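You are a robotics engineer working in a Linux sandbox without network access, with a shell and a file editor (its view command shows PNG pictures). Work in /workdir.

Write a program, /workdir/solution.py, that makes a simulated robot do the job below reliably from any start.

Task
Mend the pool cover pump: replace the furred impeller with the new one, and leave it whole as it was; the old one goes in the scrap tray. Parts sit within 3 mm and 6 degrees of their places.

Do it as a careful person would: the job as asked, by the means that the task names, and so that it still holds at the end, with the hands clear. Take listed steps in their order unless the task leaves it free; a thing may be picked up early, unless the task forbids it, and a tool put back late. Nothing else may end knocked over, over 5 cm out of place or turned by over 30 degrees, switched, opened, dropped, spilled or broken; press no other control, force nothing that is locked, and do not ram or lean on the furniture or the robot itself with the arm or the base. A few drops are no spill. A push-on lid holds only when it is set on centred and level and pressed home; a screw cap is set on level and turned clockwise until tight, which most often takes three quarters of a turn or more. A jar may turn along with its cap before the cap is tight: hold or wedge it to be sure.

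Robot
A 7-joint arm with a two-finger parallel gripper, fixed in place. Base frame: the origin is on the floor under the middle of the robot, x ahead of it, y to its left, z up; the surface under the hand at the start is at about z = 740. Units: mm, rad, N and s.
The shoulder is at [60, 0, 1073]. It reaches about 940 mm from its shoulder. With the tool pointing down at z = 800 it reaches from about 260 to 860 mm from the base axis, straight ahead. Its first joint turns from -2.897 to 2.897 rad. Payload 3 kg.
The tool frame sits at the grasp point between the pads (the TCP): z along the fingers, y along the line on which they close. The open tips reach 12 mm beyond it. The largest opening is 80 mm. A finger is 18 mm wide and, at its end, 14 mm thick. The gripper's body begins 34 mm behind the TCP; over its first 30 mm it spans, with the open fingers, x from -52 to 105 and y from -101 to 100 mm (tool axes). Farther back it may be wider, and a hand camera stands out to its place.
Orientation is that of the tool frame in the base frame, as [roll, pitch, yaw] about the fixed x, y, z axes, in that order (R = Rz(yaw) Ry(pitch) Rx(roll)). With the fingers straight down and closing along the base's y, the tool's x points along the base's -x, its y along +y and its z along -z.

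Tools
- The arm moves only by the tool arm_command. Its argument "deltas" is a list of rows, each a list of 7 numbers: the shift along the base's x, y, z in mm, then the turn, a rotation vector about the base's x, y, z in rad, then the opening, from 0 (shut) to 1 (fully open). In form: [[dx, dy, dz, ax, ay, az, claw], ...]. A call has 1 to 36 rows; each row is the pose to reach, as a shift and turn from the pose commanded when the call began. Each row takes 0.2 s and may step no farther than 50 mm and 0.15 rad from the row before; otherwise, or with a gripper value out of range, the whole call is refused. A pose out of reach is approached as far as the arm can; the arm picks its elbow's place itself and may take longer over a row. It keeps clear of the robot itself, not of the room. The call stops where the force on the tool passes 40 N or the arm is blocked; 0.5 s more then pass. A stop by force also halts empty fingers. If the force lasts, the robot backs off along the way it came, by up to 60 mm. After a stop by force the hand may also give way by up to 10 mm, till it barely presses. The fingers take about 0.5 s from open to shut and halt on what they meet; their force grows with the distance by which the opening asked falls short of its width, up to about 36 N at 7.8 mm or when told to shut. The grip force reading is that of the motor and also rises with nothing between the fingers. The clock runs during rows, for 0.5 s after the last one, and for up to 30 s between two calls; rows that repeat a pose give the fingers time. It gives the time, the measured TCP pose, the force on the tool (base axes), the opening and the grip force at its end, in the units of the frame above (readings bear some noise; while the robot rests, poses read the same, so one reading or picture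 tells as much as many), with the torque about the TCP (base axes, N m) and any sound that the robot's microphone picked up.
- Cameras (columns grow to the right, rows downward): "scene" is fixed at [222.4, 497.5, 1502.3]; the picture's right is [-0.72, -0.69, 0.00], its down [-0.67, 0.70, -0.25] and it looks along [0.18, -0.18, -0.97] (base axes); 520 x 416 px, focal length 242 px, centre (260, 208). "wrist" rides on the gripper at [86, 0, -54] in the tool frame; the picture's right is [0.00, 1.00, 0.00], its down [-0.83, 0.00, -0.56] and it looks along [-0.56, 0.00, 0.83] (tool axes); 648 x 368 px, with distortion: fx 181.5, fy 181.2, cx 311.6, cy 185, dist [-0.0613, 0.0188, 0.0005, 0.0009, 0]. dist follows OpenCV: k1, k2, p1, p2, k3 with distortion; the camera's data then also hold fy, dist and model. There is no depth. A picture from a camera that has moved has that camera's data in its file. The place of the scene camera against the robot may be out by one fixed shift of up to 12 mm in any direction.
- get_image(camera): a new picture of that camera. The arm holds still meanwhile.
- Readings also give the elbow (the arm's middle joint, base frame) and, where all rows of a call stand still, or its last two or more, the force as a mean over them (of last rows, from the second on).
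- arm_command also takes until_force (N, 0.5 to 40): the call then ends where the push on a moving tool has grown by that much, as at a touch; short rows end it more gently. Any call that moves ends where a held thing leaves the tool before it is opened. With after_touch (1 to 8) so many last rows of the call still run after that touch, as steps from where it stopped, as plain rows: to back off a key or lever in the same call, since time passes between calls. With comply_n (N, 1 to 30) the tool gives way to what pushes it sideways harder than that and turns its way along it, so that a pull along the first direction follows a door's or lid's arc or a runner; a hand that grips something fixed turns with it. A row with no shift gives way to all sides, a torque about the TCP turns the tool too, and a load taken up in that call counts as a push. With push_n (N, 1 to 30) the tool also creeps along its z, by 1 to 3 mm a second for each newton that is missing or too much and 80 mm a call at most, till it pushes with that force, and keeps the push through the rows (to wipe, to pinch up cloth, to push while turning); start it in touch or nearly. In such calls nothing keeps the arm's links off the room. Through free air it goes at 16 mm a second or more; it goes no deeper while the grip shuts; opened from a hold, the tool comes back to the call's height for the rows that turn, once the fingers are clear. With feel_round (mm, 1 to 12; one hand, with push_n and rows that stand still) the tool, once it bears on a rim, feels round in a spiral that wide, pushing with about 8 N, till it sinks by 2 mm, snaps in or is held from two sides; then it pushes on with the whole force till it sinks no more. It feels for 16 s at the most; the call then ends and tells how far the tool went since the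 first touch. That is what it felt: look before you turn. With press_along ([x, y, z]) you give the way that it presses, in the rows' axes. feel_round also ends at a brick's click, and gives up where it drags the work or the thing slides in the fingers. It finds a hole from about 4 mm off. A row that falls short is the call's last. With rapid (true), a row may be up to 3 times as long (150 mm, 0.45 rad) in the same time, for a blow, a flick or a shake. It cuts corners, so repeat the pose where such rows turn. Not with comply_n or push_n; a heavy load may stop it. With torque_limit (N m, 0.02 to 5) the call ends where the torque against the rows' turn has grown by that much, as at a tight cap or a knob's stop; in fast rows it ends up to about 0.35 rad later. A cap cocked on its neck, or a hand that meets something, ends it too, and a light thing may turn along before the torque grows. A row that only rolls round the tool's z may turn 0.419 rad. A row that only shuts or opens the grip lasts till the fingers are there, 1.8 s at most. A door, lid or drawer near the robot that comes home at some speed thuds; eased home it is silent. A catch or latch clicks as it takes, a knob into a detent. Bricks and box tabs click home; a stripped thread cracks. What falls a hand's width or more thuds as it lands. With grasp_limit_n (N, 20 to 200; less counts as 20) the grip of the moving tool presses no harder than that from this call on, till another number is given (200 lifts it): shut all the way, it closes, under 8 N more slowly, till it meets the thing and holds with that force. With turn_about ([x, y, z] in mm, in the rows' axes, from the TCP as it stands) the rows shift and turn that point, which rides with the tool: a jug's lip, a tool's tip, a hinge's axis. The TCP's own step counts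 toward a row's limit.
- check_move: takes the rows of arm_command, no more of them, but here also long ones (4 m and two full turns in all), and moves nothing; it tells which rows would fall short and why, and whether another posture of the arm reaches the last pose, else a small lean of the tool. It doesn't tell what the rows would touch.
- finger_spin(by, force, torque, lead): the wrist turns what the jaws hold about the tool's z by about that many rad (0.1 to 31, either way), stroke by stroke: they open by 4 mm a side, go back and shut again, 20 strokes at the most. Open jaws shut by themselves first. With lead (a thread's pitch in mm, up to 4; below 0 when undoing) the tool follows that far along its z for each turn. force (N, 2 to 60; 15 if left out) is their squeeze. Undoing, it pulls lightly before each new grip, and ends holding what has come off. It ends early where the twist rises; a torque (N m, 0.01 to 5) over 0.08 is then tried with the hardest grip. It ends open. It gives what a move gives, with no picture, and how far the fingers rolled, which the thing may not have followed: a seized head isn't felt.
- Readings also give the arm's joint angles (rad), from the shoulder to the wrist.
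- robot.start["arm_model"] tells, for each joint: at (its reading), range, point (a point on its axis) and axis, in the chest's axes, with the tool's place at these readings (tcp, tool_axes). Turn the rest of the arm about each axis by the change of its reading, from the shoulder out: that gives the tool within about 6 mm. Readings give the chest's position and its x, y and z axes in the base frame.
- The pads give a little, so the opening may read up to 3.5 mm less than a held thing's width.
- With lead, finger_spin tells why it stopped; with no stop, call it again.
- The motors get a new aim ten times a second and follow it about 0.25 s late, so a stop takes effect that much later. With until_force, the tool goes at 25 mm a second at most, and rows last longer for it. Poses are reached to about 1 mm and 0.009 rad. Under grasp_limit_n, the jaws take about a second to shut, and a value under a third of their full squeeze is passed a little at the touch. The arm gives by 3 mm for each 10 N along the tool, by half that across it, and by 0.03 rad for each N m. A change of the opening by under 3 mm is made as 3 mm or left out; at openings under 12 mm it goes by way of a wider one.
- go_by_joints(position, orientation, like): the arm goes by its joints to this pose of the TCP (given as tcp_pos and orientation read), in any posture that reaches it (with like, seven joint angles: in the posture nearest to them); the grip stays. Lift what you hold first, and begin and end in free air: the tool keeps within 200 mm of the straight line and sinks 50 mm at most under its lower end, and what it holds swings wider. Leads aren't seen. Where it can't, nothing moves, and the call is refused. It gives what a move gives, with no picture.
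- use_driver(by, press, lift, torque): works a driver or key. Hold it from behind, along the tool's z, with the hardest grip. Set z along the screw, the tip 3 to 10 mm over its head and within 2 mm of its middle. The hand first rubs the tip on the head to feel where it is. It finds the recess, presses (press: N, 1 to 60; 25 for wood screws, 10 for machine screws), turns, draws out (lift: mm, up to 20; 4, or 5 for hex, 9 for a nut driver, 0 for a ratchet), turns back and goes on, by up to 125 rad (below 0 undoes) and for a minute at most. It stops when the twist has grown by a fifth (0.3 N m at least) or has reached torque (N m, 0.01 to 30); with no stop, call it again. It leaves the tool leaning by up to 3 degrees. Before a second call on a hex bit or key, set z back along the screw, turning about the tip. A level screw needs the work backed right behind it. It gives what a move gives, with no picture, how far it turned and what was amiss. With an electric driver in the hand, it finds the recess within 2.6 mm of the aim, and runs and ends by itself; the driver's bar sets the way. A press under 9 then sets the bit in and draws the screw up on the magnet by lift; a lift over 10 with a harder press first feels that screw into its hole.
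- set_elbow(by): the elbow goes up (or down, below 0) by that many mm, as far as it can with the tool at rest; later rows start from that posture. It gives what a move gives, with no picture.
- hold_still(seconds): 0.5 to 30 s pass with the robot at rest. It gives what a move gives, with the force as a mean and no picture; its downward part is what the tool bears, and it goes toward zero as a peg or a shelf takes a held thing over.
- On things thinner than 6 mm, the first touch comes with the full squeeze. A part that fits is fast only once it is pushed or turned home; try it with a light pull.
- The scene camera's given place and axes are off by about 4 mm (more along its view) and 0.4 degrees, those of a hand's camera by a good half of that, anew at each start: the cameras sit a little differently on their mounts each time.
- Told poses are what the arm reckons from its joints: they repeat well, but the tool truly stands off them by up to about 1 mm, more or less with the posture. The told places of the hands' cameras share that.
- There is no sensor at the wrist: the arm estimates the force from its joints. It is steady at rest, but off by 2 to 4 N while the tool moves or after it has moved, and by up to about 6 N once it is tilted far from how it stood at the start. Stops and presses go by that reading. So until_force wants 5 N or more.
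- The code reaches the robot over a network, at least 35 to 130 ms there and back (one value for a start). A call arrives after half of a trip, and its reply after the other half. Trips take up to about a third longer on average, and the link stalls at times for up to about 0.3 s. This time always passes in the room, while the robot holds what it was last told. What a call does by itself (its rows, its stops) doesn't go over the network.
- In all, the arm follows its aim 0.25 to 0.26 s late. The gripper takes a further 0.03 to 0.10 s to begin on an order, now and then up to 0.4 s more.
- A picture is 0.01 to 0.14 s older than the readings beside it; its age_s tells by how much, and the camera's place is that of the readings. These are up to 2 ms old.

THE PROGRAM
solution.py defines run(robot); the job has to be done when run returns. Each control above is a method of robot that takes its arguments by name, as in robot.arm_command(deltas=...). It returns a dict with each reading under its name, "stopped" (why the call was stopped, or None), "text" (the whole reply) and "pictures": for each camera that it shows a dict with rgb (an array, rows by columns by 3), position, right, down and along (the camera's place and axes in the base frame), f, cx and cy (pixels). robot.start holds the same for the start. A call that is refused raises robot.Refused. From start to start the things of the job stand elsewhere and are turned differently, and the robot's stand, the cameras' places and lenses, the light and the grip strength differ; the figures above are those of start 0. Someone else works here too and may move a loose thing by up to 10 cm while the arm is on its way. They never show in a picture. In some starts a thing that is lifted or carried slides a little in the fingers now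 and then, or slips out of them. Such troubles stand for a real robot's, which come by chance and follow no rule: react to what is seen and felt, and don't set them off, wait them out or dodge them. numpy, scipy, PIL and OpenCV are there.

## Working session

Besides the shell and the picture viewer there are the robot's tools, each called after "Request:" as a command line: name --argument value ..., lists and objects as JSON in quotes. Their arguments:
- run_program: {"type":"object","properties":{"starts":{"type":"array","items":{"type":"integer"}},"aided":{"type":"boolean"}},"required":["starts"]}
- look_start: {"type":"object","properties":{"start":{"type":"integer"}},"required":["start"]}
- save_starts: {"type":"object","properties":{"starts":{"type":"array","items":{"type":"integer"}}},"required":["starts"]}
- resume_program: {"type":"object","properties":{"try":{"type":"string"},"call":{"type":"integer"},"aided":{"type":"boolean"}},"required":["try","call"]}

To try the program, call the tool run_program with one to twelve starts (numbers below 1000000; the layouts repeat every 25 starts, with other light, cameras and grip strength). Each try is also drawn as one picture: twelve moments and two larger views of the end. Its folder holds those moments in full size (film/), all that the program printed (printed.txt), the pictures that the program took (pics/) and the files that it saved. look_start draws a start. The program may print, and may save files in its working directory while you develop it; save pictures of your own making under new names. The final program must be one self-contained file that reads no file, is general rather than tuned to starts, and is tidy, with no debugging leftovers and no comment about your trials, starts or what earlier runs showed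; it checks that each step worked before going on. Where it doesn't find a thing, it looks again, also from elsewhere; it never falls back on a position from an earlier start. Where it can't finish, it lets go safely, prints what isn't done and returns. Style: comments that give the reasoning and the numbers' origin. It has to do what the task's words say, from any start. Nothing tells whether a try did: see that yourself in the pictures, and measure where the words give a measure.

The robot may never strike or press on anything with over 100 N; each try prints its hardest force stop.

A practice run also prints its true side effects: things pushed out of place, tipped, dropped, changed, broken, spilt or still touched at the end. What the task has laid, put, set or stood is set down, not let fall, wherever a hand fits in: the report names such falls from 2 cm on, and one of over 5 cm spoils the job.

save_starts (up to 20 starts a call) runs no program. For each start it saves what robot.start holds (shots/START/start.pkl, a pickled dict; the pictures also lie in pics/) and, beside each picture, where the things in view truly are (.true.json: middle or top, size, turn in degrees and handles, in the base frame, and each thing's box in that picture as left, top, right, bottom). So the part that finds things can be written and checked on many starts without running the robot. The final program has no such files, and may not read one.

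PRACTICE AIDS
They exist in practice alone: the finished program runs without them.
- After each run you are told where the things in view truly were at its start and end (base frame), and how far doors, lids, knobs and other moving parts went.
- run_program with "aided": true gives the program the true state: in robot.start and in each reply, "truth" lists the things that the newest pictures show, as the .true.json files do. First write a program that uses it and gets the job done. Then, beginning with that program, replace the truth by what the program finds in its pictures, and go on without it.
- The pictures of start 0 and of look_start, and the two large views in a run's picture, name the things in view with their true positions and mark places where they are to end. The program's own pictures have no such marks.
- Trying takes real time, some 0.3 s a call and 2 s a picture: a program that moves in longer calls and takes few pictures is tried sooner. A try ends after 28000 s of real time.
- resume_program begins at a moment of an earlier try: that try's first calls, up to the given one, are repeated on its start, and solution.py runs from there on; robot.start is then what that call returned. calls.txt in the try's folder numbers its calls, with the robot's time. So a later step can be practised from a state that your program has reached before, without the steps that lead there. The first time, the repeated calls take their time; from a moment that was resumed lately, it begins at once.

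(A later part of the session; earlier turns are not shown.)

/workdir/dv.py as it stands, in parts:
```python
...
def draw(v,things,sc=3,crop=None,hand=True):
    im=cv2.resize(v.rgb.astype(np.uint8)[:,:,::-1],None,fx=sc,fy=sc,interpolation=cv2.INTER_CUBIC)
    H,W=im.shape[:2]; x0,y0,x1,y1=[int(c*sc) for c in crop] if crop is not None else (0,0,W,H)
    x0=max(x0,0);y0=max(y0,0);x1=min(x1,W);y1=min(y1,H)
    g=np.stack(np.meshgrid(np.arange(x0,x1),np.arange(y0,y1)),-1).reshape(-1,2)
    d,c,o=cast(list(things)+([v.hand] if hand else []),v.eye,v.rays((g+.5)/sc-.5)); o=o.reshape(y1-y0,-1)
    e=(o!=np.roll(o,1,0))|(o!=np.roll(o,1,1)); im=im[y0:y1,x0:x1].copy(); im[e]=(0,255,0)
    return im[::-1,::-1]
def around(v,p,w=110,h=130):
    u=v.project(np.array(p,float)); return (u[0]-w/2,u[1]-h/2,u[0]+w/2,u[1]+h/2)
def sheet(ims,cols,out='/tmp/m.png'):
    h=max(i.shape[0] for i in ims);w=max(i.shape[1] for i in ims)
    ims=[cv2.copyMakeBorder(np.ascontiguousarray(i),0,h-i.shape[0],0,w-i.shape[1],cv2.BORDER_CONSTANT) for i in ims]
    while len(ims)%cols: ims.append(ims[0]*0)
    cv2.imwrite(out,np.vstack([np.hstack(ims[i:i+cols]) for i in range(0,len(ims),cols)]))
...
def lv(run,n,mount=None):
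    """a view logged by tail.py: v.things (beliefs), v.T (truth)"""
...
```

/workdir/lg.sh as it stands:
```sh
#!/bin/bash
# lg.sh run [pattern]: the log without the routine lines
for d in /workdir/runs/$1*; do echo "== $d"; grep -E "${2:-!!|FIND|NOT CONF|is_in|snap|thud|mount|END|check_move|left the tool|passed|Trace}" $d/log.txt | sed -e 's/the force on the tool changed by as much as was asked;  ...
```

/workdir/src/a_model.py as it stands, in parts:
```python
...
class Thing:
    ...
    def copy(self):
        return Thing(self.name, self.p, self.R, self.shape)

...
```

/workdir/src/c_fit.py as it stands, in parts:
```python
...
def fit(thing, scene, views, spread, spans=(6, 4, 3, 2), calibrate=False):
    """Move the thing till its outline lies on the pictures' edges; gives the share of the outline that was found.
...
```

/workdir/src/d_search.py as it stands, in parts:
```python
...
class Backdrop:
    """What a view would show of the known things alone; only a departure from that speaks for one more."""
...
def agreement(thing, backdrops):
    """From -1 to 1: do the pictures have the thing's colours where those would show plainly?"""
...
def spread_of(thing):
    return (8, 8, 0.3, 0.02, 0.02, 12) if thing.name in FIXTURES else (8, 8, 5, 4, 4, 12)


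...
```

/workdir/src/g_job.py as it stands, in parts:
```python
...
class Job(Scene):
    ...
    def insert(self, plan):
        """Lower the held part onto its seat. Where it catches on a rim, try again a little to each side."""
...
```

View /tmp/m.png

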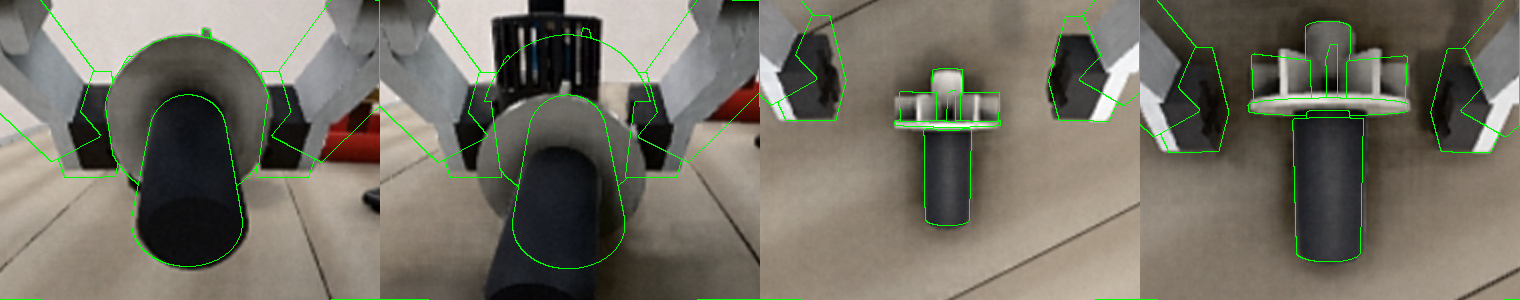

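```bash
cd /workdir; grep -B5 -A8 "didn't get there (None" runs/017_start14/log.txt | cut -c1-260; cat > /tmp/a.py <<'EOF'
import sys,json; sys.path.insert(0,'/workdir')
from dv import *
np.set_printoptions(suppress=True,precision=1)
ims=[]
for r,n,name in (('017_start11',26,'chamber'),('017_start14',48,'new impeller'),('017_start14',53,'new impeller'),('016_start6',39,'cage')):
    v=lv(r,n); t=v.things[name].copy(); sc=[x for k,x in v.things.items() if k!=name]
    ims.append(draw(v,[t],2,around(v,t.middle,190,170)))
    s=fit(t,sc,[v],spread_of(t)); print(n,s,agreement(t,[Backdrop(v,sc)]))
sheet(ims,4)
EOF
export OMP_NUM_THREADS=1 OPENBLAS_NUM_THREADS=1; python /tmp/a.py; ./lg.sh 017 "mount|passed" 200 | cut -c1-45,120-200
```

```text
 303.7  plan new impeller [379.  402.7 760. ] az-33 l-35 w 41 63 -> table 0.0 [391.6 413.4 785. ] az0 l39
 305.2  v45 keep new impeller p[338.  389.  747.1] tilt74 yaw28 ERR[-1.2  1.3 -1.4] true tilt 75 yaw 84.0
 305.2  plan new impeller [379.  402.7 759.6] az-33 l-35 w 41 63 -> table 0.0 [391.6 413.4 785. ] az0 l39
 310.4  v46 keep new impeller p[337.7 388.9 748.8] tilt76 yaw20 ERR[-1.2  1.1 -0.7] true tilt 75 yaw 84.0
 313.5  picked new impeller [29.6  0.5 33.7] gap 41.0
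 322.1 !! #220 travel Mishap("the arm didn't get there (None)")
 335.7 HANDLE #229 new impeller pump
 335.7  plan new impeller [393.5 416.8 813.5] az-28 l10 w 41 63 -> pump 0 [427.2 618.3 850.8] az-5 l14
 340.5  v47 keep new impeller p[389.1 386.6 748.3] tilt74 yaw-97 ERR[-0.5  0.5 -0.3] true tilt 74 yaw 77.0
 340.5  plan new impeller [383.9 343.6 760.7] az36 l25 w 41 63 -> table 0.0 [391.7 413.4 785. ] az-45 l-49
 346.2  v48 NOT CONFIRMED new impeller ({'name': 'new impeller', 'centre': [386.0, 357.0, 757.0], 'size': [41.0, 41.0, 61.0], 'yaw': 77.0, 'tilt': 74, 'foot_top_z': [729.0, 786.0]}, 48)
 346.2 FIND new impeller
 361.7  v52 keep new impeller p[389.  386.4 748.9] tilt73 yaw-98 ERR[-0.7  0.4  0.6] true tilt 74 yaw 77.0
 361.7  plan new impeller [383.5 343.6 761.8] az36 l25 w 41 63 -> table 0.0 [391.7 413.4 785. ] az-45 l-48
26 0.6048951048951049 0.8998609050300752
48 0.8605769230769231 0.0
53 0.8578199052132701 0.0
39 0.6 0.9557670752207439
== /workdir/runs/017_start10
  21.2 mount [-0.7  1.  -0.6] [ 0.3 -0.2 -0.1 -105.0 ['pump', 'leaflet', 'tray', 'holder', 'new impeller']
== /workdir/runs/017_start11
  22.5 mount [ 1.4 -0.1  1.8] [0.1 0.3 0.1] p-35.0 ['pump', 'leaflet', 'tray', 'holder', 'new impeller']
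== /workdir/runs/017_start12
  21.1 mount [ 0.5 -2.2 -1.1] [0.  0.2 0.1] p -123.0 ['pump', 'leaflet', 'tray', 'holder', 'new impeller']
== /workdir/runs/017_start13
  21.3 mount [-0.8 -2.4 -1.3] [0.1 0.2 0.1] p -114.0 ['pump', 'leaflet', 'tray', 'holder', 'new impeller']
 111.9    #69 stopped in row 1: the force on the c [] z 850.0 F [3.1, -2.8, 1.1] gap 40.2
== /workdir/runs/017_start14
  21.4 mount [-0.4  0.9 -1.6] [ 0.1 -0.1 -0. aw -96.0 ['pump', 'leaflet', 'tray', 'holder', 'new impeller']
== /workdir/runs/017_start15
  21.4 mount [-2.2  0.4  0.2] [-0. -0. -0.] p.0 ['pump', 'leaflet', 'tray', 'holder', 'new impeller']
== /workdir/runs/017_start7
  22.6 mount [ 2.6 -0.5 -1.6] [ 0.1 -0.1 -0.1aw -22.0 ['pump', 'leaflet', 'tray', 'holder', 'new impeller']
== /workdir/runs/017_start8
  21.8 mount [0.6 0.8 0.1] [0.1 0.3 0.2] pump.0 ['pump', 'leaflet', 'tray', 'holder', 'new impeller']
== /workdir/runs/017_start9
  21.9 mount [-0.7 -1.9 -0.1] [-0.1  0.1  0.1aw -12.0 ['pump', 'leaflet', 'tray', 'holder', 'new impeller']
```

View /tmp/m.png

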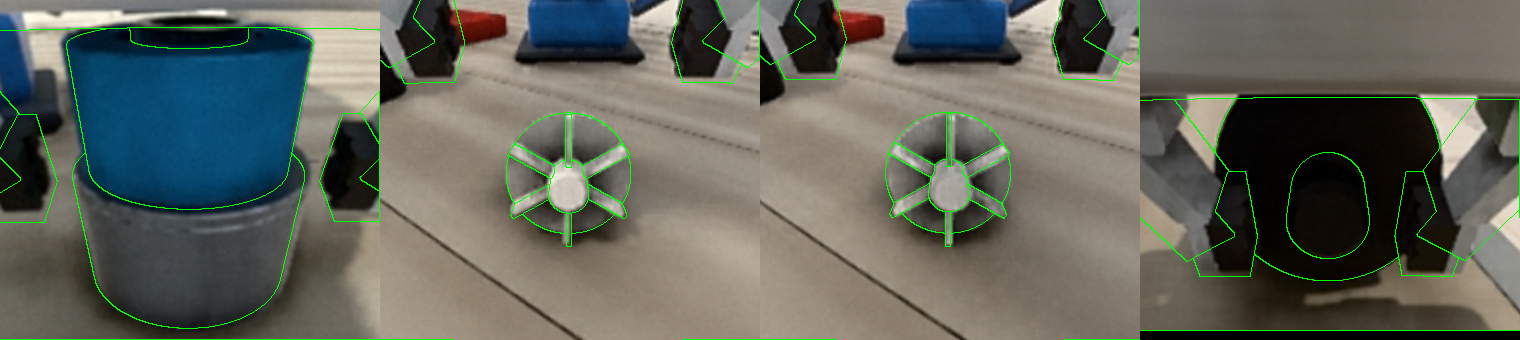

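```bash
cd /workdir; sed -n 214,230p runs/017_start14/calls.txt | tr '\n' ';'; cat > solution.py <<'EOF'
import numpy as np
def run(robot):
    s=robot.start
    for k in ('tcp_pos','orientation','joint angles','elbow','stopped'): print(k,s.get(k))
    print(s['text'][:600])
    am=s.get('arm_model'); print(am)
EOF
```

```text
214 310.4 s arm_command;215 310.5 s get_image;216 313.5 s arm_command;217 315.5 s arm_command;218 317.1 s arm_command;219 320.9 s arm_command;220 322.1 s arm_command;221 324.7 s hold_still;222 326.3 s arm_command;223 327.3 s arm_command;224 328.2 s arm_command;225 329.9 s arm_command;226 331.4 s arm_command;227 332.9 s arm_command;228 334.3 s arm_command;229 335.7 s arm_command;230 336.0 s check_move;
```

Request:
resume_program --try "017_start14" --call 220

```text
start 14: the program ran to its end; ended at 322 s after 0 calls; force stops 0; side effects: cp new is still touched; picture: runs/018_start14/film.png
truly, at the start (base frame, mm): pool cover pump middle [427.0, 607.0, 787.0], turned -96.0 degrees; new impeller middle [391.0, 397.0, 770.0], turned -161.0 degrees; filter foam middle [428.0, 616.0, 874.0], turned -96.0 degrees; strainer cage middle [428.0, 616.0, 871.0], turned -96.0 degrees; scrap top [276.0, 714.0, 744.0], turned -45.0 degrees; scrap tray middle [276.0, 714.0, 752.0], turned -45.0 degrees; impeller holder middle [573.0, 403.0, 756.0], turned -45.0 degrees
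truly, at the end (base frame, mm): pool cover pump middle [427.0, 608.0, 787.0], turned -96.0 degrees; new impeller middle [392.0, 412.0, 827.0], turned 81.0 degrees; filter foam middle [107.0, 616.0, 785.0], turned -70.0 degrees; pump chamber middle [107.0, 617.0, 770.0], turned -70.0 degrees; strainer cage middle [253.0, 509.0, 782.0], turned -85.0 degrees; furred impeller middle [276.0, 713.0, 775.0], turned -76.0 degrees; scrap top [276.0, 714.0, 744.0], turned -45.0 degrees; impeller holder middle [573.0, 403.0, 756.0], turned -45.0 degrees; scrap tray middle [276.0, 714.0, 752.0], turned -45.0 degrees; leaflet middle [600.0, 765.0, 873.0], turned -52.0 degrees
tcp_pos [392.1, 413.4, 841.3]
orientation [-3.141, 0.675, -2.248]
joint angles [0.902, 0.45, -0.01, 2.592, -0.007, -0.574, 0.01]
elbow [192.1, 166.0, 1322.1]
stopped None
clock: 322.1
tcp_pos: [392.1, 413.4, 841.3]
orientation: [-3.141, 0.675, -2.248]
ft_force: [-0.4, -1.0, -3.0]
torque: [-0.06, 0.09, 0.28]
finger_gap: 41.0
grip_force: 34.0
joint angles: [0.902, 0.45, -0.01, 2.592, -0.007, -0.574, 0.01]
elbow: [192.1, 166.0, 1322.1]
out of reach, approached as far as the arm can: row 3 (row 3: joint 6 at its end (1 is at the shoulder); short by 12.0 mm and 0.0 rad)
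joints allow a turn about the tool's z of: [2.269, -3.84]
chest position: [-0.1, 0.0, 1073.0]
chest axes: [[1.0, 0.0, 0.0], [0.0, 1.0, 0.0001], [0.0, -0.0001, 1.0]]
{'at': [1.10636, -0.20647, 0.00977, 2.37627, 0.00244, 0.97145, 1.11439], 'range': [[-2.86234, 2.86234], [-1.72788, 1.72788], [-2.86234, 2.86234], [0.10472, 3.03687], [-2.86234, 2.86234], [-0.57596, 3.12414], [-3.64774, 2.07694]], 'point': [[60.0, 0.0, 0.0], [60.0, 0.0, 0.0], [31.0, -57.9, 309.3], [66.4, 14.6, 326.2], [226.5, 341.2, 177.8], [226.5, 341.2, 177.8], [265.2, 420.2, 70.8]], 'axis': [[0.0, 0.0, 1.0], [-0.8941, 0.448, 0.0], [-0.0918, -0.1833, 0.9788], [-0.8983, 0.4393, -0.002], [0.3638, 0.7414, -0.5639], [-0.8977, 0.4406, 0.0], [0.0001, 0.0002, -1.0]], 'slides': [False, False, False, False, False, False, False], 'tcp': [265.2, 420.2, -29.2], 'tool_axes': [[-1.0, -0.0002, -0.0001], [-0.0002, 1.0, 0.0002], [0.0001, 0.0002, -1.0]]}
```

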